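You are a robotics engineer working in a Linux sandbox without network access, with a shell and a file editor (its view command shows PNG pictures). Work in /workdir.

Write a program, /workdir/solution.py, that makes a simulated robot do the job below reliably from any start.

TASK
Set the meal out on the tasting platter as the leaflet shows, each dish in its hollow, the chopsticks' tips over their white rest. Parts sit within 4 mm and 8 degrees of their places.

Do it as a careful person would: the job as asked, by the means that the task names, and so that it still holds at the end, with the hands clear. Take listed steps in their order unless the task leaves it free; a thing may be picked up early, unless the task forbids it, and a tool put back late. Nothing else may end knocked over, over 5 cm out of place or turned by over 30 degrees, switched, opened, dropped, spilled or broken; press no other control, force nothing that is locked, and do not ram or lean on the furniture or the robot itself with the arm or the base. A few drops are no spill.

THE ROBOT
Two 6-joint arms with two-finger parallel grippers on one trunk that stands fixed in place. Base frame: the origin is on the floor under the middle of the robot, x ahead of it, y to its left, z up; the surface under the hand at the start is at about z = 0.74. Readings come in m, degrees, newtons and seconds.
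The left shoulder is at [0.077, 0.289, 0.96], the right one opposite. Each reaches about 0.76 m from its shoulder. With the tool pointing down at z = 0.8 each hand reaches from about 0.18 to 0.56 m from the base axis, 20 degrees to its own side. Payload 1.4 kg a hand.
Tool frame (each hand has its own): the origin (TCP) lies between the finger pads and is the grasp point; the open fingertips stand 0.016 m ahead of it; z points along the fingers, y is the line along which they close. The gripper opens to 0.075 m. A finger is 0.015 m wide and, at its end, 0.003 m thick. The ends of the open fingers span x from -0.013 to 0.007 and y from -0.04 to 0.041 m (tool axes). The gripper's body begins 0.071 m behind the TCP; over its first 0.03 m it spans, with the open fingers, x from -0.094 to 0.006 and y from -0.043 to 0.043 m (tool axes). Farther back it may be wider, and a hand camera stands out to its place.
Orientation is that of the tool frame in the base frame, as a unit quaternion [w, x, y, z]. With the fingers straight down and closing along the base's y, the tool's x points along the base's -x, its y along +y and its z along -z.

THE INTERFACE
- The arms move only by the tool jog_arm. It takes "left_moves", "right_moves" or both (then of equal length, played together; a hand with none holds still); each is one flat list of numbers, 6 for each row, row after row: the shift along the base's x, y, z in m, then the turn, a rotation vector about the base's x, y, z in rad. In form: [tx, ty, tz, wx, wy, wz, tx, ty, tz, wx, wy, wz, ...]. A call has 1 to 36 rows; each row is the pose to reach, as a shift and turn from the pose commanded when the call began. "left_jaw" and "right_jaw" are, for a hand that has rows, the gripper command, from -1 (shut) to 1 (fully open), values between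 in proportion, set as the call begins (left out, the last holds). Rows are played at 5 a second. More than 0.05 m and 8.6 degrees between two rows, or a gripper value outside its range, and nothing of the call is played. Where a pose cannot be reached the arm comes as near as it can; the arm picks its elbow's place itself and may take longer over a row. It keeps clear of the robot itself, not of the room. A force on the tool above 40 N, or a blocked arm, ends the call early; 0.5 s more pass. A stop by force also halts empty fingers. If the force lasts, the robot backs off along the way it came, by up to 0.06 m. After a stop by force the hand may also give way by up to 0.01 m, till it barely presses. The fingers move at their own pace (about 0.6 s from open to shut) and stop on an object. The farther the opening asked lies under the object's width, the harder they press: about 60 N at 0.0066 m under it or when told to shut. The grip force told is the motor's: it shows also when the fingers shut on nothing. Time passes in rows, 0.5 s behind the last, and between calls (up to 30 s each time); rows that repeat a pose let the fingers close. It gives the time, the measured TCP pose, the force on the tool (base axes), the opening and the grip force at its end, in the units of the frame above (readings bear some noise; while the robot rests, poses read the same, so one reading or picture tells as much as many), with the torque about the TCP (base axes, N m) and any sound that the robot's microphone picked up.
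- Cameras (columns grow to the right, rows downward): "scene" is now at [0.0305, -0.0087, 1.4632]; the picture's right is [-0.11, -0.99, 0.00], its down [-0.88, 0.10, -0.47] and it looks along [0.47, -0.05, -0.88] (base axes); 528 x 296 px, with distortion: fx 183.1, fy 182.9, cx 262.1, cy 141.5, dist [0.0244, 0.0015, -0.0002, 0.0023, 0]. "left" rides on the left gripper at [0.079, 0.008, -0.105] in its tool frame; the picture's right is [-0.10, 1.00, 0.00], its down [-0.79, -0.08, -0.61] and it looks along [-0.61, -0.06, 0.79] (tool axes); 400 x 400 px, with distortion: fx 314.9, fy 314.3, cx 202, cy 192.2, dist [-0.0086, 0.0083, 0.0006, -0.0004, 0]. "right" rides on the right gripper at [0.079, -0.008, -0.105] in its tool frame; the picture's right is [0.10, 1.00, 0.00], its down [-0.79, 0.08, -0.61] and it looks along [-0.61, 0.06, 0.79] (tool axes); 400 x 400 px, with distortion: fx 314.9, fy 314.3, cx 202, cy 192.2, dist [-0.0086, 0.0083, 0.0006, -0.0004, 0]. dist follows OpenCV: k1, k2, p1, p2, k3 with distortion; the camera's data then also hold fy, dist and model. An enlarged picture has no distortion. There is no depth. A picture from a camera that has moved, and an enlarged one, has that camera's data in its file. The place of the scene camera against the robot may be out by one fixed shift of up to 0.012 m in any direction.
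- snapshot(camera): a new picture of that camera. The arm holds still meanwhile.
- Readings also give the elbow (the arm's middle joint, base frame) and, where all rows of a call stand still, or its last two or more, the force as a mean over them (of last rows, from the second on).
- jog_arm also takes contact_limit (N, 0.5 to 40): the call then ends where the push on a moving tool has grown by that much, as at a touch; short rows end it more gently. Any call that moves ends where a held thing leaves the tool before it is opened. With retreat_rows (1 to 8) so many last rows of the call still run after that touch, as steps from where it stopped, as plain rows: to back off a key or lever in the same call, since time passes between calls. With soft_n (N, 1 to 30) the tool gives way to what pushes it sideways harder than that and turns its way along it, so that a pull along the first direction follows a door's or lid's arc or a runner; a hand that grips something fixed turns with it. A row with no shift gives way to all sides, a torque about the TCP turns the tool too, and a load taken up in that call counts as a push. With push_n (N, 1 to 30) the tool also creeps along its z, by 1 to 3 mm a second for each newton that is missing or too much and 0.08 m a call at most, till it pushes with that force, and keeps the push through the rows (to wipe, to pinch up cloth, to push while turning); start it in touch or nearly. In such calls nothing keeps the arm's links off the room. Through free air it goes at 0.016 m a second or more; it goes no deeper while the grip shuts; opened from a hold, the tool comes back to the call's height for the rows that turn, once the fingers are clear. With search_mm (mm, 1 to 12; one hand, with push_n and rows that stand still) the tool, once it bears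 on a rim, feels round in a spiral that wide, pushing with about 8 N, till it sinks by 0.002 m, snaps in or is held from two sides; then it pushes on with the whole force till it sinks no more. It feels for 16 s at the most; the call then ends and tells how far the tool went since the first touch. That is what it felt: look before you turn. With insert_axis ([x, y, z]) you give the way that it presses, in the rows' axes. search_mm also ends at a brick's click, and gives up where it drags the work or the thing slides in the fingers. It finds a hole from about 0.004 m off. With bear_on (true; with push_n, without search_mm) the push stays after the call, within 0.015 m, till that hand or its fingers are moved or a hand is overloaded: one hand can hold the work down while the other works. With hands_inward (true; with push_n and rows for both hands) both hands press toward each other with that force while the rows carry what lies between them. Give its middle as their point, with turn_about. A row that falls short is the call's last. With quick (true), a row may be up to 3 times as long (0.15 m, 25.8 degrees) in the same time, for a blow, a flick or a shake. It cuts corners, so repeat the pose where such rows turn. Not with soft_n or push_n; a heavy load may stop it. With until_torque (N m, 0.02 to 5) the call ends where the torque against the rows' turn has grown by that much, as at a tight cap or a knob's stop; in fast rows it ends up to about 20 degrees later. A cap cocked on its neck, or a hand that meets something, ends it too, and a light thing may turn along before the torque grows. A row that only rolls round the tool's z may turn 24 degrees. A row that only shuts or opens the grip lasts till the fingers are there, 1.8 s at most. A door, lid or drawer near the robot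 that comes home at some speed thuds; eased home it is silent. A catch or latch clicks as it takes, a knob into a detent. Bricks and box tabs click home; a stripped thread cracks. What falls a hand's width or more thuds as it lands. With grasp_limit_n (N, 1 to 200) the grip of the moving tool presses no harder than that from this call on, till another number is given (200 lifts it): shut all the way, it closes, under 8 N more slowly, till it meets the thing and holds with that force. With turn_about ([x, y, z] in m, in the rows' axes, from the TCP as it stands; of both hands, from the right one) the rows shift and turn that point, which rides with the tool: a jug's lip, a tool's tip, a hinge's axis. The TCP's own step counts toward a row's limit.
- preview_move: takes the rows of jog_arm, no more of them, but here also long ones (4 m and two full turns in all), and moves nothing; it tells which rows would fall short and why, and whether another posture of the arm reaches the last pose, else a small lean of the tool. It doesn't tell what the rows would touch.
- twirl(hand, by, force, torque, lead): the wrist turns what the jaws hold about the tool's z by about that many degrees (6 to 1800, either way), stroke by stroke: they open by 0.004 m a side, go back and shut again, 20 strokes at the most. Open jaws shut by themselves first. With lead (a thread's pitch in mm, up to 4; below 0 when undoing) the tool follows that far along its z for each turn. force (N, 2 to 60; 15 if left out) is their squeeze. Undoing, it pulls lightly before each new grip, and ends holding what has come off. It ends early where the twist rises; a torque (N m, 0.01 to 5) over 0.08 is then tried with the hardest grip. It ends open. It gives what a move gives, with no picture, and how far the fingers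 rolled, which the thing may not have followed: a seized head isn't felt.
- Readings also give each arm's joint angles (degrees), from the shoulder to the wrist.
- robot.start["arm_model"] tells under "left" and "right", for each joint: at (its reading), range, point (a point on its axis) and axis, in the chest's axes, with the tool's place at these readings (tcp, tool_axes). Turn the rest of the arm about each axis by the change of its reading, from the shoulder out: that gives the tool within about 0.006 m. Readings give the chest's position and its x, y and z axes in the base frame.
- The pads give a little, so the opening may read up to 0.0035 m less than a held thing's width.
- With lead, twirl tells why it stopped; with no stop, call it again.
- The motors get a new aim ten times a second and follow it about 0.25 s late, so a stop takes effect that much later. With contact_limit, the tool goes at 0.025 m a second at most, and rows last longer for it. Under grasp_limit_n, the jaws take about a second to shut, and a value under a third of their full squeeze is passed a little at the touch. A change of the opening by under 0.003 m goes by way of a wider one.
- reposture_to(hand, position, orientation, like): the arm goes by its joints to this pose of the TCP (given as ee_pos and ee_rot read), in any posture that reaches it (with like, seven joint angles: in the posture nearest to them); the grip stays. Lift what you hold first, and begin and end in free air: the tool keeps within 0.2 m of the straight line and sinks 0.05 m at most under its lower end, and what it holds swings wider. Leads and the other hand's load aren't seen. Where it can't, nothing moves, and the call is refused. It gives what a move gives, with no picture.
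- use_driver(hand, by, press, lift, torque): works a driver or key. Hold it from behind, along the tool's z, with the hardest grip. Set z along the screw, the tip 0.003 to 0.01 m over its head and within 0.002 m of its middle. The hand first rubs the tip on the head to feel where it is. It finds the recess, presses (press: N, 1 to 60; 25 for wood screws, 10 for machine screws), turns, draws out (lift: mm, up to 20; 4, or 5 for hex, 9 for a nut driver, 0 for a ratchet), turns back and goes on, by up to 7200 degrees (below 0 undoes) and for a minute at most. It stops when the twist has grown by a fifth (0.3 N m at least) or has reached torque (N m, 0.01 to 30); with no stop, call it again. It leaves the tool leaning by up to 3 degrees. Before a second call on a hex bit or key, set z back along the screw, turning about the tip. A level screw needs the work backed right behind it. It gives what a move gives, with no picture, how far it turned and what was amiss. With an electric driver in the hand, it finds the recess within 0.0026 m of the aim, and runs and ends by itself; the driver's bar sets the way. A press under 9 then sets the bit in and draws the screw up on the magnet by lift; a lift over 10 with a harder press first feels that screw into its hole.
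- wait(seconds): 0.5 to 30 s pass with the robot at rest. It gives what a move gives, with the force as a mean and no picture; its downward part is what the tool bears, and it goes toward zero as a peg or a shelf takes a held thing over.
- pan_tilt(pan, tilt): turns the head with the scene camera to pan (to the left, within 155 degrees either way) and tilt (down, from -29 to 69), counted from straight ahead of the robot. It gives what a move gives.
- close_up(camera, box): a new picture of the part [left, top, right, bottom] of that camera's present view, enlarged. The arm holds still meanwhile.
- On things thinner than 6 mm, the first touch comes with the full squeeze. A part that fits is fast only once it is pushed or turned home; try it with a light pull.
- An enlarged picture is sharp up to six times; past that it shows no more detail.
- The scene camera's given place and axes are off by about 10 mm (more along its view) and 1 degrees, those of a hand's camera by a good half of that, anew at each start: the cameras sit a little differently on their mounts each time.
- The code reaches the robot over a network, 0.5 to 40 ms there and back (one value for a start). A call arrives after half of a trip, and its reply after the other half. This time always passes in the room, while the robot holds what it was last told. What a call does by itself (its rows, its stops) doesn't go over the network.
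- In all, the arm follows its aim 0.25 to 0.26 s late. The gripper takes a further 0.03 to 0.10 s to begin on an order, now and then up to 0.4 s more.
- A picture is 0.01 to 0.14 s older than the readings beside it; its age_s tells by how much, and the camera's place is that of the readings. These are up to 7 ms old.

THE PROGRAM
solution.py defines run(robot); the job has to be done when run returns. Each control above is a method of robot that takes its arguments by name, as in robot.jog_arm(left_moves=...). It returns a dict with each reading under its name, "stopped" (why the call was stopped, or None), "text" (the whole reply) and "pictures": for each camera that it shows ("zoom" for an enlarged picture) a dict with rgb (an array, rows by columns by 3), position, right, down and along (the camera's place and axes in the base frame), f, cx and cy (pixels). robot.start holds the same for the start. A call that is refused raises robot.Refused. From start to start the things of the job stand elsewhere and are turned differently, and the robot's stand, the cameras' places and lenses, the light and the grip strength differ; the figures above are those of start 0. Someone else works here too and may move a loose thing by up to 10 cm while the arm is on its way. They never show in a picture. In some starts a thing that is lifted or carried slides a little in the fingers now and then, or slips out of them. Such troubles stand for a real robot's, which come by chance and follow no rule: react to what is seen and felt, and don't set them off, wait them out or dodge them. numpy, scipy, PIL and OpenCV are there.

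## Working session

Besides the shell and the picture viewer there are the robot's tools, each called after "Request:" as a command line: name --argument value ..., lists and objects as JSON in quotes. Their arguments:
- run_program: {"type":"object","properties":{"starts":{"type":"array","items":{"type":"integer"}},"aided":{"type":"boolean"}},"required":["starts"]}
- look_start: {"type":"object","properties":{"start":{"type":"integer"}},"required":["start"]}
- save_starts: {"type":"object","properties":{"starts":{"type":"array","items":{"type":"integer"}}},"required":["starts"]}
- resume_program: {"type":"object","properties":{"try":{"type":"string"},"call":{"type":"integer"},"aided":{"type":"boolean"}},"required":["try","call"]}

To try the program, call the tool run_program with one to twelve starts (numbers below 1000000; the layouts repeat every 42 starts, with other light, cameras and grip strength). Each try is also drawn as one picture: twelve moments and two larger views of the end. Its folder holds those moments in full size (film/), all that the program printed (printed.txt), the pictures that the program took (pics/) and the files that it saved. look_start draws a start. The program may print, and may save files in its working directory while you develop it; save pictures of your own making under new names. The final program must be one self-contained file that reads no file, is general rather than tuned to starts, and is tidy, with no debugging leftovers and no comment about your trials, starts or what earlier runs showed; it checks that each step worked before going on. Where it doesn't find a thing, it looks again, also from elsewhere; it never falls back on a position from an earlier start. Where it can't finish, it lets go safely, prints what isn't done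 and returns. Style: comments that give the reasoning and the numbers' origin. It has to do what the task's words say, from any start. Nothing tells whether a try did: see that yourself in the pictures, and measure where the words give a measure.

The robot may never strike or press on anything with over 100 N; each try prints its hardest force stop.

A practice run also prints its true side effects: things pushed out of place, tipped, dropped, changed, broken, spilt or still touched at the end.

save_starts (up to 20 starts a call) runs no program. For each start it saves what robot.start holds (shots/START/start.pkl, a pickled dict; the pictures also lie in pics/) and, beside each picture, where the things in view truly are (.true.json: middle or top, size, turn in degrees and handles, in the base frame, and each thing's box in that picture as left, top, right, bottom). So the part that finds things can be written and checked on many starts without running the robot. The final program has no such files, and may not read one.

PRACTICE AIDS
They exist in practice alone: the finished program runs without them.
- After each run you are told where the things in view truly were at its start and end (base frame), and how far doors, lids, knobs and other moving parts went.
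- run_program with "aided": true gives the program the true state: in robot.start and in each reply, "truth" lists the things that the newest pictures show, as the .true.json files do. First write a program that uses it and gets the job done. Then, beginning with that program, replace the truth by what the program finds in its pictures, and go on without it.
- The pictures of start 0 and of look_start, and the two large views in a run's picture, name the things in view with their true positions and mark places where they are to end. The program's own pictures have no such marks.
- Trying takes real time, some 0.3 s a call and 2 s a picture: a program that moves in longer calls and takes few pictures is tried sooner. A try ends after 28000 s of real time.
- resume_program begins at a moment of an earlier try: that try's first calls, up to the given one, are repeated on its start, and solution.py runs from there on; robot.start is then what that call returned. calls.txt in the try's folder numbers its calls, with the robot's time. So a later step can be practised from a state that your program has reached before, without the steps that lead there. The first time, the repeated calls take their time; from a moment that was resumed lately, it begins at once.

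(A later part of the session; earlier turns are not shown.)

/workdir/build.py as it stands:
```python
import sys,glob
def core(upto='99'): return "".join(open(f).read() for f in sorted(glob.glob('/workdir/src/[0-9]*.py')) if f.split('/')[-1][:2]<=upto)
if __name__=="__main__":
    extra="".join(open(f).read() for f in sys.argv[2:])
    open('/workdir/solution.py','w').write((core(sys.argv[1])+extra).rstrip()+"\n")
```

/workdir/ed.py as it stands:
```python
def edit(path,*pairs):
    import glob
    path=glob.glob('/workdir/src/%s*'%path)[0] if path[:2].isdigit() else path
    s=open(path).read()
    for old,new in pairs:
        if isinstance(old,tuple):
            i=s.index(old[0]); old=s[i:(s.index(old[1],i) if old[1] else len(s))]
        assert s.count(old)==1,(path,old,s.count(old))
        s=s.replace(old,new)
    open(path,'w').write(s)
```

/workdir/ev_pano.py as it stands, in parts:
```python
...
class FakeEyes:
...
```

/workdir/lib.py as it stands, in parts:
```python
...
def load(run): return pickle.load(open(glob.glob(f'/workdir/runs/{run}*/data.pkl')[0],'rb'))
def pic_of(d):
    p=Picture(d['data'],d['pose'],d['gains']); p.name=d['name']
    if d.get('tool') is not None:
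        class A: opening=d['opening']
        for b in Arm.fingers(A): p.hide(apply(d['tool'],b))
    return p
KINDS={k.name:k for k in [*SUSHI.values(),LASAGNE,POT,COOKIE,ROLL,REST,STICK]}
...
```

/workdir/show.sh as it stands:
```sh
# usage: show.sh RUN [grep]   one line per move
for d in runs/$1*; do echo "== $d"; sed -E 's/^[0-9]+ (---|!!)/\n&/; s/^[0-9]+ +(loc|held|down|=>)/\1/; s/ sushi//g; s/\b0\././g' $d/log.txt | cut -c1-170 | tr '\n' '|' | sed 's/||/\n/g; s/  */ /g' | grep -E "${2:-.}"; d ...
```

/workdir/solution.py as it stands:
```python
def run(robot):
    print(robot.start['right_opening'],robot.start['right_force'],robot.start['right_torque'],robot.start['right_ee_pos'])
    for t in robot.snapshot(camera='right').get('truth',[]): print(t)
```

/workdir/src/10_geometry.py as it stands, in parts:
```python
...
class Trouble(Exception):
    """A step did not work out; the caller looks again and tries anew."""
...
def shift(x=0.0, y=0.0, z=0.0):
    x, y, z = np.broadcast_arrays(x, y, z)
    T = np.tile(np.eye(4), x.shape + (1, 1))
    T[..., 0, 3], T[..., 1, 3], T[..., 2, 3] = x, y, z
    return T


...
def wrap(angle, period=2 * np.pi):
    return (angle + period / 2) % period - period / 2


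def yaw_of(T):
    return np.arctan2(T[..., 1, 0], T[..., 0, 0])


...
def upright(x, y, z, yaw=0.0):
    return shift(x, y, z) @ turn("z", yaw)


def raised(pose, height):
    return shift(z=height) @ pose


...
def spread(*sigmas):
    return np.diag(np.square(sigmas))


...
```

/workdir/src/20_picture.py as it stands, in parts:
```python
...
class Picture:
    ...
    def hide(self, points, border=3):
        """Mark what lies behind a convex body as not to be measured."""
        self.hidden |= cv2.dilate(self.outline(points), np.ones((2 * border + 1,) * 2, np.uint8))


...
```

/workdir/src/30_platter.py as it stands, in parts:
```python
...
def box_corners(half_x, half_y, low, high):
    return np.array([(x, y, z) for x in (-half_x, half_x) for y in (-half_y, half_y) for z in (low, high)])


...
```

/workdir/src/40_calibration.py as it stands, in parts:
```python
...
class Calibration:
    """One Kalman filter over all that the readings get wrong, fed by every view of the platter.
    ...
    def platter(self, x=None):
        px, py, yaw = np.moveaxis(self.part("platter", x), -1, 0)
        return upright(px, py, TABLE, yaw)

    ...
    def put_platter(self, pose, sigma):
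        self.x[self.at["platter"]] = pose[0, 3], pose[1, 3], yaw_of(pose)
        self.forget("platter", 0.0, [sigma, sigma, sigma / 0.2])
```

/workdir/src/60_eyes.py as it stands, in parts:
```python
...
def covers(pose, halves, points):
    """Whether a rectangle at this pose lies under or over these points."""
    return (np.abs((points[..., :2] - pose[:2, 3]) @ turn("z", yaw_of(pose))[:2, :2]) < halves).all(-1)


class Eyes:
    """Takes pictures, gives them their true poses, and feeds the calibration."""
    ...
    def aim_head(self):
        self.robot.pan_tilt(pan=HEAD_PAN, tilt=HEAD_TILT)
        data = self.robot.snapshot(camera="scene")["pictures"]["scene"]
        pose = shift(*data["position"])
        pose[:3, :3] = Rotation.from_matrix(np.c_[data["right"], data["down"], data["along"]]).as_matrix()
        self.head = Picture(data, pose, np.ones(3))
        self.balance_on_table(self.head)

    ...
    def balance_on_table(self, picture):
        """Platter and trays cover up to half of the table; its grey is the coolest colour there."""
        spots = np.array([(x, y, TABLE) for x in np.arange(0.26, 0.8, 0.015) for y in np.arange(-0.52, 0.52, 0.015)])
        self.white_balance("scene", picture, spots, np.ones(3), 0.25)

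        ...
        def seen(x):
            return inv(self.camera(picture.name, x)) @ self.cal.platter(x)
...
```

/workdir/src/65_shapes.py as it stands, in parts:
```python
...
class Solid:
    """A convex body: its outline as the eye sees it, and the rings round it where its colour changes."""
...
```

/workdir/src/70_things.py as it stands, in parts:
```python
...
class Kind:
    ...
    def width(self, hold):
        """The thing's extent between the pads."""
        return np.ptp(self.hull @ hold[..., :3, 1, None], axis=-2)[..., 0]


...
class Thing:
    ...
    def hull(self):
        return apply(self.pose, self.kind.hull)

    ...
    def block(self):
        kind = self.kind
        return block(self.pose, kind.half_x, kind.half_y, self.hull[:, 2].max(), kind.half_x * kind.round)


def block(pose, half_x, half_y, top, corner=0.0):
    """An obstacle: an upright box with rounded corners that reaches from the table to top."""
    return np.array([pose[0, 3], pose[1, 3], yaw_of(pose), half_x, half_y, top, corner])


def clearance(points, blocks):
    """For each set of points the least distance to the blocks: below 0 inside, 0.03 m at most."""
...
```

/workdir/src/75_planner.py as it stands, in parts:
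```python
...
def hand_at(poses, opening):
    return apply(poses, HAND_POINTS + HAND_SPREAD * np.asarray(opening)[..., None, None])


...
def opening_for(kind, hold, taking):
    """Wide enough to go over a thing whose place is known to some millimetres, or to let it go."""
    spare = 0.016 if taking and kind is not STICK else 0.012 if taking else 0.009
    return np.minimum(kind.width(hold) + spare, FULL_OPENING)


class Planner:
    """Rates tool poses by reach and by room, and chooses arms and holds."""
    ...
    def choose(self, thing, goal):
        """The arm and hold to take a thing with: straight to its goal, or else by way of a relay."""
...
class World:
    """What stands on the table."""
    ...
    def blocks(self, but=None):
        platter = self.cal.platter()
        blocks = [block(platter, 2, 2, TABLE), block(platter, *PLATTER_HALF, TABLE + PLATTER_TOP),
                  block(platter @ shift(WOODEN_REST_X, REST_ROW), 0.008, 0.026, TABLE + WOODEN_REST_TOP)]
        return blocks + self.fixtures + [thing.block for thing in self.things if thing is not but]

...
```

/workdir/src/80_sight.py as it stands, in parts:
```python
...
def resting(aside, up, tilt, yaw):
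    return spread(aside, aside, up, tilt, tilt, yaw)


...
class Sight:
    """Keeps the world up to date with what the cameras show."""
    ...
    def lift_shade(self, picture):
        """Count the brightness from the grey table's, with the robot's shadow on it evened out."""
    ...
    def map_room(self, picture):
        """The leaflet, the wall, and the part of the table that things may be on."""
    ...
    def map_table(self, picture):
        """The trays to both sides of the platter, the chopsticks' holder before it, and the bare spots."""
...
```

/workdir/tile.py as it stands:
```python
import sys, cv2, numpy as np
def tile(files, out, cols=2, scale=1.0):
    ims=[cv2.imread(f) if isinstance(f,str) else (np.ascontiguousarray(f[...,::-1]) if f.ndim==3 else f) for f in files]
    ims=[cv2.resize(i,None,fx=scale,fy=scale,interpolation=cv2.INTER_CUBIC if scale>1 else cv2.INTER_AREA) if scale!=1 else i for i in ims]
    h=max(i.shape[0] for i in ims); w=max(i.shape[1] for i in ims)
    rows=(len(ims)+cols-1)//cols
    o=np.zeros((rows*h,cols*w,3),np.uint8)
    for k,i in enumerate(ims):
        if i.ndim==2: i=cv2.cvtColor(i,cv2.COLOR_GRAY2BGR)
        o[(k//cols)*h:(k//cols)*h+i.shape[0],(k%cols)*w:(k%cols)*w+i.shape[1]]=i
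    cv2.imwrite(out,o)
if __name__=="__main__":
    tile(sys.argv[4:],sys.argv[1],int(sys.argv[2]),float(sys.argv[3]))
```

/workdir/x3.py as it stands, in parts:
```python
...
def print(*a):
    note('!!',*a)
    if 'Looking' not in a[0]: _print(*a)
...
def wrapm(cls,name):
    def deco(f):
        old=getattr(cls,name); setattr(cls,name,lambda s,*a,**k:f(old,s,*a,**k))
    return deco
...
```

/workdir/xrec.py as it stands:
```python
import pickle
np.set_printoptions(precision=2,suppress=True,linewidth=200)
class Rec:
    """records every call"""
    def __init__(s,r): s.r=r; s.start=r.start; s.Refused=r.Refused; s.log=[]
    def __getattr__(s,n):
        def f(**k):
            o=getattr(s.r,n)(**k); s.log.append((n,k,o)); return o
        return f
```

```bash
cd /workdir && cp my/final_v1.py solution.py && cat lib.py ev_pano.py
```

```text
import sys,pickle,glob,numpy as np,cv2
from build import core
exec(core('89'))
from tile import tile
from dbg import *
np.set_printoptions(precision=2,suppress=True,linewidth=200)
def load(run): return pickle.load(open(glob.glob(f'/workdir/runs/{run}*/data.pkl')[0],'rb'))
def pic_of(d):
    p=Picture(d['data'],d['pose'],d['gains']); p.name=d['name']
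    if d.get('tool') is not None:
        class A: opening=d['opening']
        for b in Arm.fingers(A): p.hide(apply(d['tool'],b))
    return p
KINDS={k.name:k for k in [*SUSHI.values(),LASAGNE,POT,COOKIE,ROLL,REST,STICK]}
NAMES={'nori':SUSHI['nori'],'cucumber':SUSHI['cucumber'],'sesame':SUSHI['sesame'],'lasagne':LASAGNE,'peanut':POT,'mint':ROLL,'small':COOKIE,'red':STICK}
def kind_of(t): return REST if t['name']=='chopstick rest' else NAMES.get(t['name'].split()[0]) if 'tray' not in t['name'] else None
def true_pose(d):
    k=KINDS[d['kind']]; g=d['guess']; c=[t for t in d['truth'] if kind_of(t) is k]
    if not c: return None
    mid=(g@[0,0,k.height/2,1])[:3]; t=min(c,key=lambda t:np.linalg.norm(t['centre']-mid))
    yaw=yaw_of(g)+(0 if k.round else wrap(t['yaw']*DEG-yaw_of(g),2*np.pi/len(k.turns)))
    return upright(*t['centre'][:2],t['centre'][2]-k.height/2+(0.0005 if round(k.height*1e3)%2 else 0),yaw)
def crop(p,pose,k,size=400,margin=1.25,lines=(),gain=1.5):
    px=p.project(apply(pose,k.hull)); c=(px.min(0)+px.max(0))/2; r=np.ptp(px,axis=0).max()/2*margin
    s=size/(2*r); M=np.array([[s,0,size/2-s*c[0]],[0,s,size/2-s*c[1]]])
    im=cv2.warpAffine(p.raw,M,(size,size),flags=cv2.INTER_CUBIC); im=np.uint8(np.clip(im*gain,0,255))
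    for pts,col in lines:
        for q in (pts if pts.shape[-1]==2 else p.project(pts))@M[:,:2].T+M[:,2]:
            if np.abs(q).max()<5000: cv2.circle(im,tuple(int(v) for v in np.round(q)),1,col,-1)
    return im
from lib import *
import time,collections
class FakeEyes:
    def __init__(s,platter,g): s.gains={'scene':g}; s.cal=Calibration(); s.cal.put_platter(platter,1e-3)
def evaluate(d,close=None,label=''):
    if 'g2' not in d:
        p=pic_of(d); e=Eyes(None,None,None); e.balance_on_table(p); d['gains']=d['g2']=e.gains['scene']
    p=pic_of(d); ey=FakeEyes(d['platter'],d['gains']); w=World(ey.cal); s=Sight(ey,w); opts=[]
    ref=s.refine; cand=s.candidates; col={}
    def candidates(k,p):
        o=cand(k,p); col.update({id(P):m for m,P in o}); keep.append(o); return o
    s.candidates=candidates; keep=[]
    def refine(k,pose,a):
        r=ref(k,pose,a); opts.append((k,(*r,col[id(pose)]))); return r
    s.refine=refine; t0=time.time(); s.read_table(p,pic_of(close) if close else p); dt=time.time()-t0
    out=[]; E=[]; used=set()
    for t in d['truth']:
        k=kind_of(t)
        if not k: continue
        c=[x for x in w.things if x.kind is k]; x=min(c,key=lambda x:np.linalg.norm(x.middle-t['centre'])) if c else None
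        e=(x.middle-t['centre'])*1e3 if x else np.full(3,99.); ey_=0 if k.round or not x else wrap(yaw_of(x.pose)-t['yaw']*DEG,2*np.pi/len(k.turns))/DEG
        if np.linalg.norm(e)>9 or abs(e[2])>2.6 or abs(ey_)>5: out.append(f"{k.name} at {t['centre']} tilt {t['tilt']}: e {e.round(0)} {ey_:.0f} "+' '.join('%.2f/%.2f'%(r[0],r[2]) for kk,r in opts if kk is k))
        else: E.append((k.name,*[(r[0],r[2]) for kk,r in opts if r[1] is x.pose][0],*e,ey_))
    false=[(k.name,r[0],r[2]) for k,r in opts if not any(r[1] is x.pose for x in w.things) and not any(np.linalg.norm((r[1]@k.middle)[:3]-x.middle)<0.012 for x in w.things if x.kind is k)]
    if out: print(label,'%.1fs'%dt,'; '.join(out))
    return s,p,E,false
if __name__=='__main__':
    EE=[]; F=[]
    for f in sorted(f for a in sys.argv[1:] for f in glob.glob(a+'/data.pkl')):
        P=[d for d in pickle.load(open(f,'rb')) if d['tag']=='pano']
        for i in sorted({0,1%len(P),len(P)//2,len(P)-1}):
            s,p,E,false=evaluate(P[i],label=f.split('/')[1]+' %d'%i); EE+=E; F+=false
    for k in KINDS:
        a=np.array([e[1:] for e in EE if e[0]==k]); fs=['%.2f/%.2f'%x[1:] for x in sorted([x for x in F if x[0]==k and x[1]>0.5],key=lambda x:-x[2])]
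        if len(a): print('%-15s'%k,len(a),'share',np.percentile(a[:,0],[0,10,50]),'col',np.percentile(a[:,1],[0,10,50]),'mean',a[:,2:].mean(0).round(1),'sd',a[:,2:].std(0).round(1),'false',*fs[:3])
```

```bash
cd /workdir && cat > t9.py <<'EOF'
from ev_pano import *
E=[]
for f in sorted(glob.glob('runs/02[47]*/data.pkl')+glob.glob('runs/019*/data.pkl')):
    P=[d for d in pickle.load(open(f,'rb')) if d['tag']=='pano']
    for i in (2,len(P)//2):
        d=P[i]; p=pic_of(d); Eyes(None,None,None).balance_on_table(p); ey=FakeEyes(d['platter'],d['gains']); p=pic_of(d); s=Sight(ey,World(ey.cal))
        p.hide(PLATE_POINTS); s.lift_shade(p); s.map_room(p); s.map_table(p)
        for (tray,h),name in zip(s.trays,('sushi tray','takeaway tray')):
            for t in d['truth']:
                if t['name']==name:
                    e=np.r_[(tray[:2,3]-t['centre'][:2])*1e3,wrap(yaw_of(tray)/DEG-t['yaw']-90,180)]; E.append(e)
                    if np.abs(e).max()>5: print(f,i,name,e,t['size'],t['tilt'])
                    break
E=np.array(E); print(len(E),E.mean(0),E.std(0),np.percentile(np.abs(E),95,axis=0))
EOF
OMP_NUM_THREADS=1 python3 t9.py
```

```text
runs/019_start15/data.pkl 2 sushi tray [-6. -4.  2.] [0.16, 0.23, 0.011] 0
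runs/019_start5/data.pkl 2 takeaway tray [-2.  5. -2.] [0.19, 0.23, 0.011] 0
runs/019_start5/data.pkl 9 takeaway tray [-2.  5.  2.] [0.19, 0.23, 0.011] 0
runs/019_start6/data.pkl 2 sushi tray [5. 8. 0.] [0.16, 0.23, 0.011] 0
runs/019_start6/data.pkl 2 takeaway tray [12. 11.  2.] [0.19, 0.23, 0.011] 0
runs/019_start6/data.pkl 14 sushi tray [5. 8. 0.] [0.16, 0.23, 0.011] 0
runs/019_start6/data.pkl 14 takeaway tray [14. 11.  2.] [0.19, 0.23, 0.011] 0
runs/019_start7/data.pkl 2 sushi tray [-8.  2.  2.] [0.16, 0.23, 0.011] 0
runs/019_start7/data.pkl 2 takeaway tray [-5.  6.  0.] [0.19, 0.23, 0.011] 0
runs/019_start7/data.pkl 13 sushi tray [-8.  2.  2.] [0.16, 0.23, 0.011] 0
runs/019_start7/data.pkl 13 takeaway tray [-5.  6.  0.] [0.19, 0.23, 0.011] 0
runs/024_start20/data.pkl 2 sushi tray [8. 0. 1.] [0.16, 0.23, 0.011] 0
runs/024_start20/data.pkl 2 takeaway tray [ 8.  1. -2.] [0.19, 0.23, 0.011] 0
runs/024_start20/data.pkl 8 sushi tray [8. 0. 1.] [0.16, 0.23, 0.011] 0
runs/024_start20/data.pkl 8 takeaway tray [ 8.  1. -2.] [0.19, 0.23, 0.011] 0
runs/024_start21/data.pkl 2 sushi tray [ 4. -6.  2.] [0.16, 0.23, 0.011] 0
runs/024_start21/data.pkl 9 sushi tray [ 4. -6.  2.] [0.16, 0.23, 0.011] 0
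runs/024_start22/data.pkl 2 sushi tray [-6. -2. -2.] [0.16, 0.23, 0.011] 0
runs/024_start22/data.pkl 10 sushi tray [-6. -2. -2.] [0.16, 0.23, 0.011] 0
runs/024_start23/data.pkl 2 sushi tray [ 6.  0. -2.] [0.16, 0.23, 0.011] 0
runs/024_start23/data.pkl 9 sushi tray [10.  4. -2.] [0.16, 0.23, 0.011] 0
runs/024_start24/data.pkl 2 takeaway tray [0. 5. 2.] [0.19, 0.23, 0.011] 0
runs/024_start24/data.pkl 8 takeaway tray [0. 5. 2.] [0.19, 0.23, 0.011] 0
runs/024_start25/data.pkl 2 sushi tray [8. 4. 2.] [0.16, 0.23, 0.011] 0
runs/024_start25/data.pkl 11 sushi tray [8. 4. 2.] [0.16, 0.23, 0.011] 0
runs/024_start26/data.pkl 2 sushi tray [ 8. -4. -2.] [0.16, 0.23, 0.011] 0
runs/024_start26/data.pkl 10 sushi tray [ 8. -4. -2.] [0.16, 0.23, 0.011] 0
runs/024_start27/data.pkl 2 sushi tray [-6.  0.  2.] [0.16, 0.23, 0.011] 0
runs/024_start27/data.pkl 8 sushi tray [-6.  0.  2.] [0.16, 0.23, 0.011] 0
runs/027_start47/data.pkl 2 sushi tray [ 6. -2.  2.] [0.16, 0.23, 0.011] 0
runs/027_start47/data.pkl 9 sushi tray [ 6.  2. -2.] [0.16, 0.23, 0.011] 0
runs/027_start47/data.pkl 9 takeaway tray [6. 5. 2.] [0.19, 0.23, 0.011] 0
runs/027_start56/data.pkl 2 sushi tray [-6.  0.  2.] [0.16, 0.23, 0.011] 0
runs/027_start56/data.pkl 2 takeaway tray [-8.  2.  0.] [0.19, 0.23, 0.011] 0
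runs/027_start56/data.pkl 8 sushi tray [-6.  0.  2.] [0.16, 0.23, 0.011] 0
runs/027_start59/data.pkl 2 sushi tray [10. -4. -2.] [0.16, 0.23, 0.011] 0
runs/027_start59/data.pkl 2 takeaway tray [ 6. -1. -2.] [0.19, 0.23, 0.011] 0
runs/027_start59/data.pkl 8 sushi tray [10. -4. -2.] [0.16, 0.23, 0.011] 0
runs/027_start59/data.pkl 8 takeaway tray [ 6. -1. -2.] [0.19, 0.23, 0.011] 0
runs/027_start67/data.pkl 2 sushi tray [8. 4. 2.] [0.16, 0.23, 0.011] 0
runs/027_start67/data.pkl 9 sushi tray [8. 4. 2.] [0.16, 0.23, 0.011] 0
68 [1.43 1.24 0.12] [5.54 3.6  1.73] [10.   7.3  2. ]
```

```bash
cd /workdir && cat > t9.py <<'EOF'
from ev_pano import *
E=[]
for f in sorted(glob.glob('runs/02[47]*/data.pkl')+glob.glob('runs/019*/data.pkl')):
    P=[d for d in pickle.load(open(f,'rb')) if d['tag']=='pano']
    for i in (2,len(P)//2):
        d=P[i]; p=pic_of(d); Eyes(None,None,None).balance_on_table(p); ey=FakeEyes(d['platter'],d['gains']); p=pic_of(d); s=Sight(ey,World(ey.cal))
        p.hide(PLATE_POINTS); s.lift_shade(p); s.map_room(p); s.map_table(p)
        pl=[t for t in d['truth'] if t['name']=='tasting platter'][0]; off=d['platter'][:2,3]-pl['centre'][:2]
        for (tray,h),name in zip(s.trays,('sushi tray','takeaway tray')):
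            fit=Fit(Solid(box_corners(*h,0.008,TRAY_RIM)),[p],tray,resting(4*MM,.1*MM,.1*DEG,2*DEG))
            for t in d['truth']:
                if t['name']==name:
                    e=np.concatenate([np.r_[(T[:2,3]-off-t['centre'][:2])*1e3,wrap(yaw_of(T)/DEG-t['yaw']-90,180)] for T in (tray,fit.pose)]); E.append(np.r_[e,fit.share])
                    if np.abs(e[3:]).max()>3.5: print(f,i,name,e,fit.share)
                    break
E=np.array(E); print(len(E),E.mean(0),E.std(0),np.percentile(np.abs(E),95,axis=0),sep='\n')
EOF
OMP_NUM_THREADS=1 python3 t9.py
```

```text
runs/019_start10/data.pkl 2 takeaway tray [-0.56  2.9  -2.   -1.78  3.69 -0.25] 0.7142857142857143
runs/019_start10/data.pkl 9 takeaway tray [-0.52  3.11 -2.   -1.96  4.01 -0.3 ] 0.8996138996138996
runs/019_start15/data.pkl 2 takeaway tray [ 0.51  3.98 -2.   -0.19  4.94  0.15] 0.6941176470588235
runs/019_start15/data.pkl 11 takeaway tray [ 0.57  4.   -2.   -1.13  4.83 -0.01] 0.7294117647058823
runs/019_start5/data.pkl 2 takeaway tray [-1.58  3.71 -2.   -1.04  4.    0.22] 0.8648648648648649
runs/019_start5/data.pkl 9 takeaway tray [-1.71  3.44  2.   -0.7   3.93  0.31] 0.833976833976834
runs/019_start6/data.pkl 2 sushi tray [-4.08 -2.08  0.   -3.58 -2.91  0.5 ] 0.9139344262295082
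runs/019_start6/data.pkl 14 sushi tray [-4.12 -2.71  0.   -3.76 -3.22  0.37] 0.9135802469135802
runs/019_start7/data.pkl 2 takeaway tray [-0.33  2.43  0.   -0.14  3.6   0.35] 0.7075098814229249
runs/024_start24/data.pkl 2 takeaway tray [1.83 2.79 2.   1.7  3.99 0.81] 0.8467432950191571
runs/024_start24/data.pkl 8 takeaway tray [1.81 2.88 2.   1.5  4.02 0.67] 0.8582375478927203
runs/024_start25/data.pkl 2 sushi tray [-4.6  -1.99  2.   -4.67 -2.89  0.4 ] 0.9230769230769231
runs/024_start25/data.pkl 11 sushi tray [-4.48 -2.09  2.   -5.12 -2.85  0.54] 0.9273504273504274
runs/024_start27/data.pkl 2 takeaway tray [3.01 0.71 2.   0.9  3.51 0.1 ] 0.933852140077821
runs/024_start27/data.pkl 8 takeaway tray [2.45 0.47 2.   0.64 3.63 0.11] 0.9299610894941635
runs/027_start59/data.pkl 2 takeaway tray [-0.54  2.35 -2.   -1.04  4.82 -0.55] 0.8984375
runs/027_start59/data.pkl 8 takeaway tray [-0.45  2.31 -2.   -1.43  4.82 -0.12] 0.890625
runs/027_start67/data.pkl 2 sushi tray [-1.27 -1.28  2.   -4.28 -2.57  0.56] 0.9322033898305084
runs/027_start67/data.pkl 9 sushi tray [-0.43 -0.54  2.   -3.64 -2.05  0.49] 0.9279661016949152
68
[ 0.16 -0.21  0.12 -0.93 -0.35  0.13  0.87]
[2.21 2.18 1.73 1.59 2.64 0.31 0.08]
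[4.11 3.88 2.   3.72 4.54 0.57 0.93]
```

```bash
cd /workdir && cat > /tmp/e.py <<'EOF'
from ed import edit
edit('75',("""    body = np.array([*product""","""    # The tips close over 8 mm. What lay on that way, such as a tray's rim, would be taken along.
    finger = np.r_[finger, [(x, -8 * MM, z[i]) for i in (0, 1) for x in (x0[i], x1[i])]]
    body = np.array([*product"""))
edit('80',("np.arange(-30, 31, 4) * DEG","np.arange(-32, 33, 2) * DEG"),
("""                rims += [block(tray @ shift(x=sign * half_x), 0.004, half_y, TABLE + TRAY_RIM),
                         block(tray @ shift(y=sign * half_y), half_x, 0.004, TABLE + TRAY_RIM)]
""","""                rims += [block(tray @ shift(x=sign * half_x), RIM_HALF, half_y, TABLE + RIM_TOP),
                         block(tray @ shift(y=sign * half_y), half_x, RIM_HALF, TABLE + RIM_TOP)]
"""),("""TRAY_FLOOR, TRAY_RIM = 0.004, 0.011
""","""TRAY_FLOOR = 0.004
RIM_HALF, RIM_TOP = 0.006, 0.013          # a rim is 4 mm wide and 11 high; the rest is for the errors of eye and arm
"""),("""        raise Trouble("the platter is not to be seen")
""","""        self.eyes.aim_head()
        raise Trouble("the platter is not to be seen")
"""))
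edit('70',("24, (11,), pitches=FAR)","24, (11, 15), pitches=FAR)"),("2, (10,), grips","2, (10, 15), grips"),("2, (9,), grips","2, (9, 14), grips"))
edit('60',("""HEAD_PAN, HEAD_TILT = 0.0, 55.0           # the whole table is in view
""","""HEAD_AIMS = [(0, 55), (-8, 58), (8, 52)]  # pans and tilts with the whole table in view
"""),("""        self.head = None                  # the scene camera's pose and lens as they are read
""","""        self.head = None                  # the scene camera's pose and lens as they are read
        self.head_aims = cycle(HEAD_AIMS)
"""),("""        self.robot.pan_tilt(pan=HEAD_PAN, tilt=HEAD_TILT)
""","""        \"\"\"Each call turns the head to another view of the table, with a somewhat different error.\"\"\"
        pan, tilt = next(self.head_aims)
        self.robot.pan_tilt(pan=pan, tilt=tilt)
        self.cal.loosen("scene", [2 * MM] * 3 + [0.3 * DEG] * 3)
"""))
edit('40',("""    def loosen_platter(self, sigma):
        \"\"\"The platter lies loose, so it may have slid since it was last seen.\"\"\"
        at = self.at["platter"]
        self.P[at, at] += spread(sigma, sigma, sigma / 0.2)
""","""    def loosen(self, name, sigmas):
        self.P[self.at[name], self.at[name]] += spread(*sigmas)

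    def loosen_platter(self, sigma):
        \"\"\"The platter lies loose, so it may have slid since it was last seen.\"\"\"
        self.loosen("platter", (sigma, sigma, sigma / 0.2))
"""))
edit('10',("from itertools import product","from itertools import cycle, product"))
edit('20',("random trial\n    poses, drawn","random\n    poses, drawn"))
EOF
PYTHONPATH=. python3 /tmp/e.py; sed -i 's/\btrial\b/guesses/g' src/20_picture.py; sed -n '/^def search/,$p' src/20_picture.py; sed -n '40,$p' fake.py; cat t6.py
```

```text
def search(shape, picture, pose, covariance, tries=1500):
    """The pose within the prior's spread whose edges collect the highest score: random
    poses, drawn ever closer round the best ones while the scores are blurred less and less."""
    rng = np.random.default_rng(0)
    root = np.linalg.cholesky(covariance)
    edges = Edges(shape, pose, picture, 1)
    if len(edges.local) < 8:
        return pose
    sway = np.percentile(np.linalg.norm(edges.jacobian @ root, axis=1), 80)
    edges = Edges(shape, pose, picture, float(np.clip(3.5 * sway, 4, 60)))
    J, rows = edges.jacobian @ root, np.arange(len(edges.local))
    best, scale = np.zeros((1, 6)), 1.3
    while True:
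        blur = max(0.2 * sway * scale, 1.0)
        evidence = cv2.dilate(np.float32(np.clip(edges.scores, 0, 2)), np.ones((1, 2 * int(blur) + 1)))
        evidence = cv2.GaussianBlur(evidence, (2 * int(3 * blur / STEP) + 1, 1), blur / STEP)
        guesses = np.r_[best, best[rng.integers(len(best), size=tries)] + scale * rng.normal(size=(tries, 6))]
        columns = np.clip(np.round((guesses @ J.T - edges.offsets[0]) / STEP), 0, evidence.shape[1] - 1)
        merit = evidence[rows, columns.astype(int)].mean(1) - 0.006 * (guesses ** 2).sum(1)
        best = guesses[np.argsort(-merit)[:30]]
        if sway * scale < 1.5:
            return pose @ twist(root @ best[0])
        scale *= 0.5


        arm.follow=follow; arm.jaw=jaw
    take,put,choose=job.take,job.put,job.planner.choose
    def choose2(t,g):
        r=choose(t,g); job.cost=r[0]; job.cur=t; job.from_=t.pose; return r
    def put2(arm,t,place):
        a=desc(arm.side,arm.pose); put(arm,t,place); t.pose=cal.platter()@place; relay=not any(place is p for _,p in PLACES)
        if job.cost>4 or relay: out.append(f'{t.kind.name[:6]}@{job.from_[:2,3].round(2)} {job.cost:.1f}{arm.side[0]}{a}{desc(arm.side,arm.pose)}'+'RELAY'*relay)
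    job.put=put2; job.planner.choose=choose2
    global print
    import builtins; last=[]
    def print(*a):
        m=' '.join(map(str,a)).replace('Looking again:','!')
        if m not in last and 'set out' not in m: out.append(m+str(getattr(job,'from_',np.eye(4))[:2,3].round(2))); last.append(m)
    t0=time.time(); job.run(); print=builtins.print
    print(st,'%.0fs'%(time.time()-t0),'; '.join(out),flush=True)
if __name__=='__main__':
    for st in eval(sys.argv[1]): simulate(st)
from lib import *
import multiprocessing as mp,time
def one(a):
    name,seed=a; rng=np.random.default_rng(seed); k=KINDS[name]; cal=Calibration(); px,py=rng.uniform(.41,.555),rng.uniform(-.08,.12)
    cal.put_platter(upright(px,py,0,(-90+180*(rng.random()<.15)+rng.uniform(-7,7))*DEG),1e-3); w=World(cal); pl=Planner(cal,w)
    L=upright(px+.2,py,TABLE,rng.uniform(-12,12)*DEG); w.fixtures=[block(L@shift(.1),.1,.21,TABLE+.08),block(L@shift(.115),.085,.21,TABLE+.3),block(shift(.5,py+.8),1,.1,2)]
    P=PLAN[::8,::8].reshape(-1,3); d=P-cal.platter()[:3,3]
    w.free_spots=P[(np.abs(d[:,1])<0.45)&(d[:,0]>-0.25)&((d[:,0]<-0.17)|(np.abs(d[:,1])>.23)&(d[:,0]<-.12))&(P[:,0]>0.22)]
    s=1 if 'sushi' in name else -1
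    while True:
        r=rng.choice([rng.uniform(.66,.705),rng.uniform(.14,.2)],p=[.75,.25]); b=rng.uniform(-60,60)*DEG; pose=upright(.06+r*np.cos(b),.3*s+r*np.sin(b),TABLE,rng.uniform(0,7)); t=Thing(k,pose)
        if pose[0,3]>.21 and abs(pose[1,3]-py)<.55 and clearance(t.hull+(0,0,.012),w.blocks()[1:])>.025: break
    w.things=[t]; goal=cal.platter()@[p for kk,p in PLACES if kk is k][0]; t0=time.time(); c,side,h=pl.choose(t,goal)
    return name,r,wrap(yaw_of(pose)-b,np.pi)/DEG,c,time.time()-t0,px,py,pose[:2,3]
if __name__=='__main__':
    R=mp.Pool(2).map(one,[(n,s) for n in sys.argv[2:] for s in range(int(sys.argv[1]))])
    for n in dict.fromkeys(r[0] for r in R):
        a=[r for r in R if r[0]==n]; print(n,'time %.1f'%max(r[4] for r in a),'cost',np.percentile([min(r[3],99) for r in a],(50,80)))
        print('   ',*['r%.3f y%.0f c%.0f;'%r[1:4] for r in sorted(a,key=lambda r:r[1]) if r[3]>12])
```

```bash
cd /workdir && cat > t10.py <<'EOF'
from lib import *
import multiprocessing as mp,time
def one(a):
    name,seed=a; rng=np.random.default_rng(seed); k=KINDS[name]; cal=Calibration(); px,py=rng.uniform(.44,.555),rng.uniform(-.11,.06)
    cal.put_platter(upright(px,py,0,(-90+180*(rng.random()<.15)+rng.uniform(-7,7))*DEG),1e-3); w=World(cal); pl=Planner(cal,w)
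    s=1 if 'sushi' in name else -1; hx,hy=(.115,.08) if s>0 else (.115,.095); tray=upright(px-.03,py+s*(.22+hy),TABLE,rng.uniform(-8,8)*DEG)
    L=upright(px+.2,py,TABLE,rng.uniform(-12,12)*DEG); w.fixtures=[block(L@shift(.1),.1,.21,TABLE+.08),block(L@shift(.115),.085,.21,TABLE+.3),block(shift(.5,py+.8),1,.1,2)]
    rims=lambda T,h,top,i:[block(T@shift(x=g*(hx-i)),h,hy,TABLE+top) for g in(-1,1)]+[block(T@shift(y=g*(hy-i)),hx,h,TABLE+top) for g in(-1,1)]
    true=rims(tray,.002,.011,.002); w.fixtures+=rims(tray@upright(*rng.normal(size=2)*.002,0,rng.normal()*DEG),RIM_HALF,RIM_TOP,0)
    P=PLAN[::8,::8].reshape(-1,3); d=P-cal.platter()[:3,3]
    w.free_spots=P[(np.abs(d[:,1])<0.45)&(d[:,0]>-0.25)&((d[:,0]<-0.17))&(P[:,0]>0.22)]
    while True:
        pose=tray@upright(*rng.uniform(-.17,.17,2),0,rng.uniform(0,7) if rng.random()<.5 else rng.integers(4)*np.pi/2); on=covers(tray,(hx,hy),pose[:3,3]); pose=raised(pose,.004*on); t=Thing(k,pose)
        lo=t.hull[:len(t.hull)//2]*(1,1,0)+(0,0,TABLE+.002); gap=clearance(lo,true)
        if 0<gap<.006 and clearance(t.hull+(0,0,.012),w.blocks()[1:3])>.02 and len({bool(x) for x in covers(tray,(hx-.002,hy-.002),t.hull)})==1: break
    w.things=[t]; goal=cal.platter()@[p for kk,p in PLACES if kk is k][0]; t0=time.time(); c,side,h=pl.choose(t,goal); room=np.nan
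    if h is not None: room=min(clearance(hand_at(pose@h,o)[HAND_SPREAD[:,1]!=0],true) for o in np.linspace(k.width(h)+.016,opening_for(k,h,True),3))
    return name,on,c,room*1e3,time.time()-t0
if __name__=='__main__':
    R=mp.Pool(2).map(one,[(n,s) for n in sys.argv[2:] for s in range(int(sys.argv[1]))])
    for n in dict.fromkeys(r[0] for r in R):
      for on in (0,1):
        a=np.array([r[2:] for r in R if r[0]==n and r[1]==on]); print(n,'on' if on else 'off',len(a),'time %.1f'%a[:,2].max(),'cost',np.percentile(np.minimum(a[:,0],99),(50,80,100)),'inf',np.isinf(a[:,0]).sum(),'room',np.sort(a[:,1])[:6].round(1))
EOF
time OMP_NUM_THREADS=1 timeout 560 python3 t10.py 30 'sesame sushi' lasagne 'summer roll' 'white rest' 'cookie'
```

```text
sesame sushi off 21 time 0.4 cost [0.82 2.09 4.36] inf 0 room [ 7.3 11.  11.3 12.  12.1 12.1]
sesame sushi on 9 time 0.3 cost [0.71 1.15 1.56] inf 0 room [ 9.1 10.6 11.2 11.7 12.  12.1]
lasagne off 19 time 5.6 cost [2.96 3.96 5.39] inf 0 room [11.5 15.4 16.1 18.1 19.5 20. ]
lasagne on 11 time 6.2 cost [3.67 3.95 4.64] inf 0 room [ 7.  16.6 18.  20.3 21.3 23.4]
summer roll off 17 time 42.6 cost [2.73 3.44 4.31] inf 0 room [ 4.6  7.9  8.9  9.3  9.4 12.2]
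summer roll on 13 time 37.1 cost [0.89 3.38 3.92] inf 0 room [ 7.9  8.9 12.7 15.4 16.5 17.3]
white rest off 16 time 1.4 cost [2.15 6.57 7.65] inf 0 room [3.  3.4 4.1 6.  6.7 7.2]
white rest on 14 time 1.3 cost [1.53 2.81 5.79] inf 0 room [4.3 6.5 7.1 7.4 8.2 8.6]
cookie off 14 time 0.2 cost [0.67 1.37 2.06] inf 0 room [11.7 13.5 14.1 15.8 16.3 16.8]
cookie on 16 time 0.2 cost [0.7  1.32 2.15] inf 0 room [ 7.1  9.  10.6 11.6 11.7 12. ]
real	3m19.313s
user	4m36.948s
sys	0m9.652s
```

```bash
cd /workdir && cat > x7.py <<'EOF'
@wrapm(Sight,'watch_platter')
def _(old,s):
    G['n']=G.get('n',0)+1
    if G['n'] in (5,11):
        s.eyes.aim_head(); raise Trouble('INJECTED head turn')
    return old(s)
EOF
python3 build.py 90 xrec.py x3.py x7.py
```

```text
(no output)
```

Request:
run_program --starts '[31,73]' --aided true

```text
start 31: the program ran to its end; ended at 1045 s after 606 calls; force stops 0; side effects: none; picture: runs/030_start31/film.png
truly, at the start (base frame, m): tasting platter middle [0.519, -0.087, 0.76], turned -85.0 degrees; nori sushi piece middle [0.745, 0.172, 0.752], turned 177.0 degrees; cucumber sushi piece middle [0.295, 0.236, 0.752], turned 94.0 degrees; sesame sushi piece middle [0.469, 0.229, 0.756], turned -175.0 degrees; sesame sushi piece middle [0.366, 0.202, 0.752], turned 32.0 degrees; nori sushi piece middle [0.679, 0.265, 0.752], turned -59.0 degrees; cucumber sushi piece middle [0.411, 0.344, 0.752], turned -162.0 degrees; lasagne square middle [0.542, -0.458, 0.762], turned -147.0 degrees; peanut sauce pot middle [0.313, -0.528, 0.756], turned 7.0 degrees; mint summer roll middle [0.705, -0.363, 0.758], turned -175.0 degrees; small cookie sandwich middle [0.532, -0.588, 0.757], turned 48.0 degrees; chopstick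 rest middle [0.328, -0.398, 0.751], turned 133.0 degrees; red chopstick middle [0.312, -0.052, 0.761], turned -90.0 degrees; red chopstick middle [0.336, -0.052, 0.761], turned -90.0 degrees; takeaway tray middle [0.5, -0.425, 0.745], turned -90.0 degrees; sushi tray middle [0.5, 0.21, 0.745], turned -90.0 degrees
truly, at the end (base frame, m): tasting platter middle [0.519, -0.087, 0.76], turned -85.0 degrees; nori sushi piece middle [0.503, -0.171, 0.771], turned 121.0 degrees; cucumber sushi piece middle [0.511, -0.222, 0.771], turned 54.0 degrees; sesame sushi piece middle [0.496, -0.062, 0.771], turned 145.0 degrees; sesame sushi piece middle [0.5, -0.117, 0.771], turned -22.0 degrees; nori sushi piece middle [0.486, 0.045, 0.771], turned -100.0 degrees; cucumber sushi piece middle [0.489, -0.01, 0.771], turned 141.0 degrees; lasagne square middle [0.573, 0.043, 0.777], turned -85.0 degrees; peanut sauce pot middle [0.581, -0.032, 0.774], turned 88.0 degrees; mint summer roll middle [0.588, -0.115, 0.777], turned -85.0 degrees; small cookie sandwich middle [0.596, -0.215, 0.776], turned 83.0 degrees; chopstick rest middle [0.429, -0.056, 0.77], turned -85.0 degrees; red chopstick middle [0.421, -0.096, 0.78], turned -85.0 degrees; red chopstick middle [0.446, -0.096, 0.78], turned -85.0 degrees; takeaway tray middle [0.5, -0.425, 0.745], turned -90.0 degrees
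The meal is set out.

start 73: the program ran to its end; ended at 790 s after 457 calls; force stops 0; side effects: none; picture: runs/030_start73/film.png
truly, at the start (base frame, m): tasting platter middle [0.519, -0.087, 0.76], turned -85.0 degrees; nori sushi piece middle [0.745, 0.172, 0.752], turned 177.0 degrees; cucumber sushi piece middle [0.295, 0.236, 0.752], turned 94.0 degrees; sesame sushi piece middle [0.469, 0.229, 0.756], turned -175.0 degrees; sesame sushi piece middle [0.366, 0.202, 0.752], turned 32.0 degrees; cucumber sushi piece middle [0.411, 0.344, 0.752], turned -162.0 degrees; lasagne square middle [0.542, -0.458, 0.762], turned -147.0 degrees; peanut sauce pot middle [0.313, -0.528, 0.756], turned 7.0 degrees; mint summer roll middle [0.705, -0.363, 0.758], turned -175.0 degrees; small cookie sandwich middle [0.532, -0.588, 0.757], turned 48.0 degrees; chopstick rest middle [0.328, -0.398, 0.751], turned 133.0 degrees; red chopstick middle [0.312, -0.052, 0.761], turned -90.0 degrees; red chopstick middle [0.336, -0.052, 0.761], turned -90.0 degrees; chopstick holder middle [0.324, -0.067, 0.751], turned -90.0 degrees; sushi tray middle [0.5, 0.21, 0.745], turned -90.0 degrees; takeaway tray middle [0.5, -0.425, 0.745], turned -90.0 degrees
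truly, at the end (base frame, m): tasting platter middle [0.519, -0.087, 0.76], turned -85.0 degrees; nori sushi piece middle [0.506, -0.169, 0.771], turned 121.0 degrees; cucumber sushi piece middle [0.511, -0.223, 0.771], turned 23.0 degrees; sesame sushi piece middle [0.495, -0.061, 0.771], turned 145.0 degrees; sesame sushi piece middle [0.501, -0.117, 0.771], turned -23.0 degrees; nori sushi piece middle [0.485, 0.046, 0.771], turned -100.0 degrees; cucumber sushi piece middle [0.49, -0.009, 0.771], turned 157.0 degrees; lasagne square middle [0.571, 0.042, 0.777], turned -85.0 degrees; peanut sauce pot middle [0.581, -0.033, 0.774], turned 103.0 degrees; mint summer roll middle [0.588, -0.116, 0.777], turned -84.0 degrees; small cookie sandwich middle [0.595, -0.213, 0.776], turned 83.0 degrees; chopstick rest middle [0.43, -0.055, 0.77], turned -86.0 degrees; red chopstick middle [0.421, -0.098, 0.78], turned -85.0 degrees; red chopstick middle [0.445, -0.096, 0.78], turned -85.0 degrees; takeaway tray middle [0.5, -0.425, 0.745], turned -90.0 degrees
The meal is set out.
```

```bash
cd /workdir && OMP_NUM_THREADS=1 python3 sc.py 030 | cut -c1-150; bash show.sh 030 'sesame|chopstick' | cut -c1-330; cd runs/030_start31/pics; python3 ../../../tile.py ../../../my/a.png 2 1 $(ls *scene.png | sed -n '4p;8p;14p;$p')
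```

```text
030_start31 OK   nori  2.6 cooki 2.4 chops 2.1 turn 0 tilt 0 | moves 18 relay 1 round 0 astray 0
      125 !! Looking again: INJECTED head turn
      lasagne 133   => seen [1.0 -0.4 -0.0] 1d true [-1.6 0.6 0.0] tilt 0
      summer 189   => seen [0.2 3.3 -0.0] 0d true [0.3 4.6 0.0] tilt 0
      summer 225   => seen [3.8 1.6 -0.0] 0d true [4.3 2.6 0.0] tilt 0
      summer 251   => seen [-3.6 0.3 -0.1] 1d true [-3.7 1.7 0.0] tilt 0
      273 !! Looking again: INJECTED head turn
      cucumber 427   => seen [1.1 0.4 0.0] 0d true [2.8 0.8 -0.5] tilt 0
      chopstick 606   => seen [-0.9 -1.6 -0.1] 1d true [0.3 -3.0 0.0] tilt 0
030_start73 OK   cooki 2.4 chops 2.1 lasag 2.1 turn 1 tilt 0 | moves 14 relay 1 round 0 astray 0
      117 !! Looking again: INJECTED head turn
      lasagne 125   => seen [-0.5 -1.7 -0.0] 0d true [-3.7 -0.3 0.0] tilt 0
      nori 206   => seen [1.2 -0.0 0.0] 0d true [-1.3 0.7 -0.5] tilt 0
      257 !! Looking again: INJECTED head turn
      chopstick 430   => seen [-1.2 -1.0 -0.1] 1d true [-0.8 -3.0 0.0] tilt 0
      chopstick 457   => seen [-1.3 -1.4 -0.1] 1d true [-0.7 -3.0 0.0] tilt 0
== runs/030_start31
427 --- sesame [46.7 22.3] 1.36 left tilt 28|loc .90 [3.4 1.6 .3]|loc .80 [4.3 1.4 .5]|held .83 .87 d [.4 .1 .4] e [4.2 .7 -.7] 0 |held .94 .94 d [.5 -.0 .3] e [.7 1.4 .6] 1 |down [.2 .2 .4] F 2.70 tilt 28|455 survey lasagn [2.5 -1.1 -.0] 0|=> seen [1.3 -.2 .0] 0d true [.8 -.1 -.5] tilt 0
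455 --- sesame [36.4 19.8] 2.75 left tilt 35|loc .73 [3.9 2.3 .5]|loc .73 [4.7 2.7 -.0]|held .89 .96 d [-1.1 -.2 -1.0] e [3.8 2.3 -.2] 0 |held .85 .85 d [-1.1 -.3 -.8] e [-1.4 .7 .0] 1 |held .85 .87 d [-.9 .3 -.7] e [-.3 1.5 .6] 1 |held .89 .91 d [-1.1 -.2 -.8] e [-1.2 1.1 .6] 1 |held .87 .89 d [-1.0 -.3 -.9] e [-1.7 .8 .4] 1 |d
521 --- chopstick [30.6 -5.4] .84 left tilt 11|loc .98 [1.0 1.9 -.2]|loc .89 [1.0 1.4 .3]|held 1.00 1.00 d [-1.1 -.0 -.7] e [1.6 .8 .8] 3 |held 1.00 1.00 d [-1.2 .0 -.7] e [.7 .6 -.0] 4 |held 1.00 1.00 d [-1.2 -.0 -.7] e [.8 .3 -.2] 4 |down [-.4 -.9 .6] F 3.70 tilt 12|552 survey lasagn [2.4 -1.1 -.0] 0|=> seen [-1.6 .5 -.1] 1d t
552 --- chopstick [33.3 -5.4] .92 left tilt 20|loc 1.00 [.8 1.9 -.3]|loc .93 [1.0 1.5 .0]|held .82 .89 d [.0 -.1 -.1] e [1.5 .4 -.3] 0 |held .90 .95 d [-.0 -.1 -.0] e [1.0 -.4 -.2] 6 |down [-.5 1.1 .6] F 2.50 tilt 20|581 survey lasagn [2.4 -1.1 -.0] 0|=> seen [-1.8 2.8 -.1] 1d true [-.7 1.0 .0] tilt 0
581 --- chopstick [43.6 -9.5] .61 right tilt 5|loc 1.00 [-.2 1.6 -.5]|loc 1.00 [-.2 3.0 -2.3]|held 1.00 1.00 d [-.8 .1 -.4] e [-1.6 3.6 -2.3] 7 |held 1.00 1.00 d [-.8 .2 -.3] e [-.6 2.8 -2.9] 0 |down [-.3 -.4 -1.8] F 2.40 tilt 0|606 survey lasagn [2.4 -1.1 -.0] 0|=> seen [-.9 -1.6 -.1] 1d true [.3 -3.0 .0] tilt 0
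== runs/030_start73
322 --- sesame [46.5 22.3] 1.36 left tilt 28|loc .79 [4.2 -.1 .1]|loc .77 [4.8 -.3 -.1]|held .89 .89 d [-.8 .0 -.6] e [4.3 -.2 -.4] 0 |held .91 .91 d [-.7 -.1 -.7] e [-.3 .1 -.1] 1 |down [.8 .5 .1] F 2.90 tilt 29|349 survey lasagn [2.5 -1.4 -.0] 0 nori s [2.5 -.4 .5] 0|=> seen [.9 1.0 .0] 0d true [-.1 1.0 -.5] tilt 0
349 --- sesame [36.2 19.8] 2.47 left tilt 35|loc .78 [4.5 .6 .3]|loc .66 [4.3 .7 .8]|held .93 .93 d [-.5 .2 -.5] e [3.7 1.1 .1] 0 |held .89 .89 d [-.6 .0 -.2] e [.2 1.6 .4] 0 |down [.4 .1 .1] F 1.70 tilt 35|376 survey lasagn [2.6 -1.4 -.0] 0 nori s [2.5 -.4 .5] 0|=> seen [1.1 -.7 .0] 0d true [1.4 -1.4 -.5] tilt 0
403 --- chopstick [30.6 -5.4] .67 right tilt 0|loc 1.00 [1.1 2.6 -1.2]|loc 1.00 [1.1 3.8 -1.5]|held .98 .96 d [.7 .4 .3] e [1.7 3.3 -2.5] 1 |held 1.00 1.00 d [-.1 -.0 -.0] e [.6 3.7 -1.9] 0 |down [.3 .4 -1.7] F 2.30 tilt 0|430 survey lasagn [2.8 -1.4 -.0] 0 nori s [2.6 -.1 .5] 0|=> seen [-1.2 -1.0 -.1] 1d true [-.8 -3.0 .0] tilt
430 --- chopstick [33.0 -5.5] .72 right tilt 0|loc 1.00 [1.0 2.4 -1.2]|loc 1.00 [1.2 3.5 -1.5]|held .96 .98 d [-.2 -.1 -.0] e [1.7 4.0 -1.5] 1 |held 1.00 1.00 d [-.4 .0 -.1] e [.1 3.5 -1.9] 0 |down [-.3 -.2 -1.2] F 2.20 tilt 0|457 survey lasagn [2.8 -1.5 -.0] 0 nori s [2.7 -.4 .5] 0|=> seen [-1.3 -1.4 -.1] 1d true [-.7 -3.0 .0] 
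```

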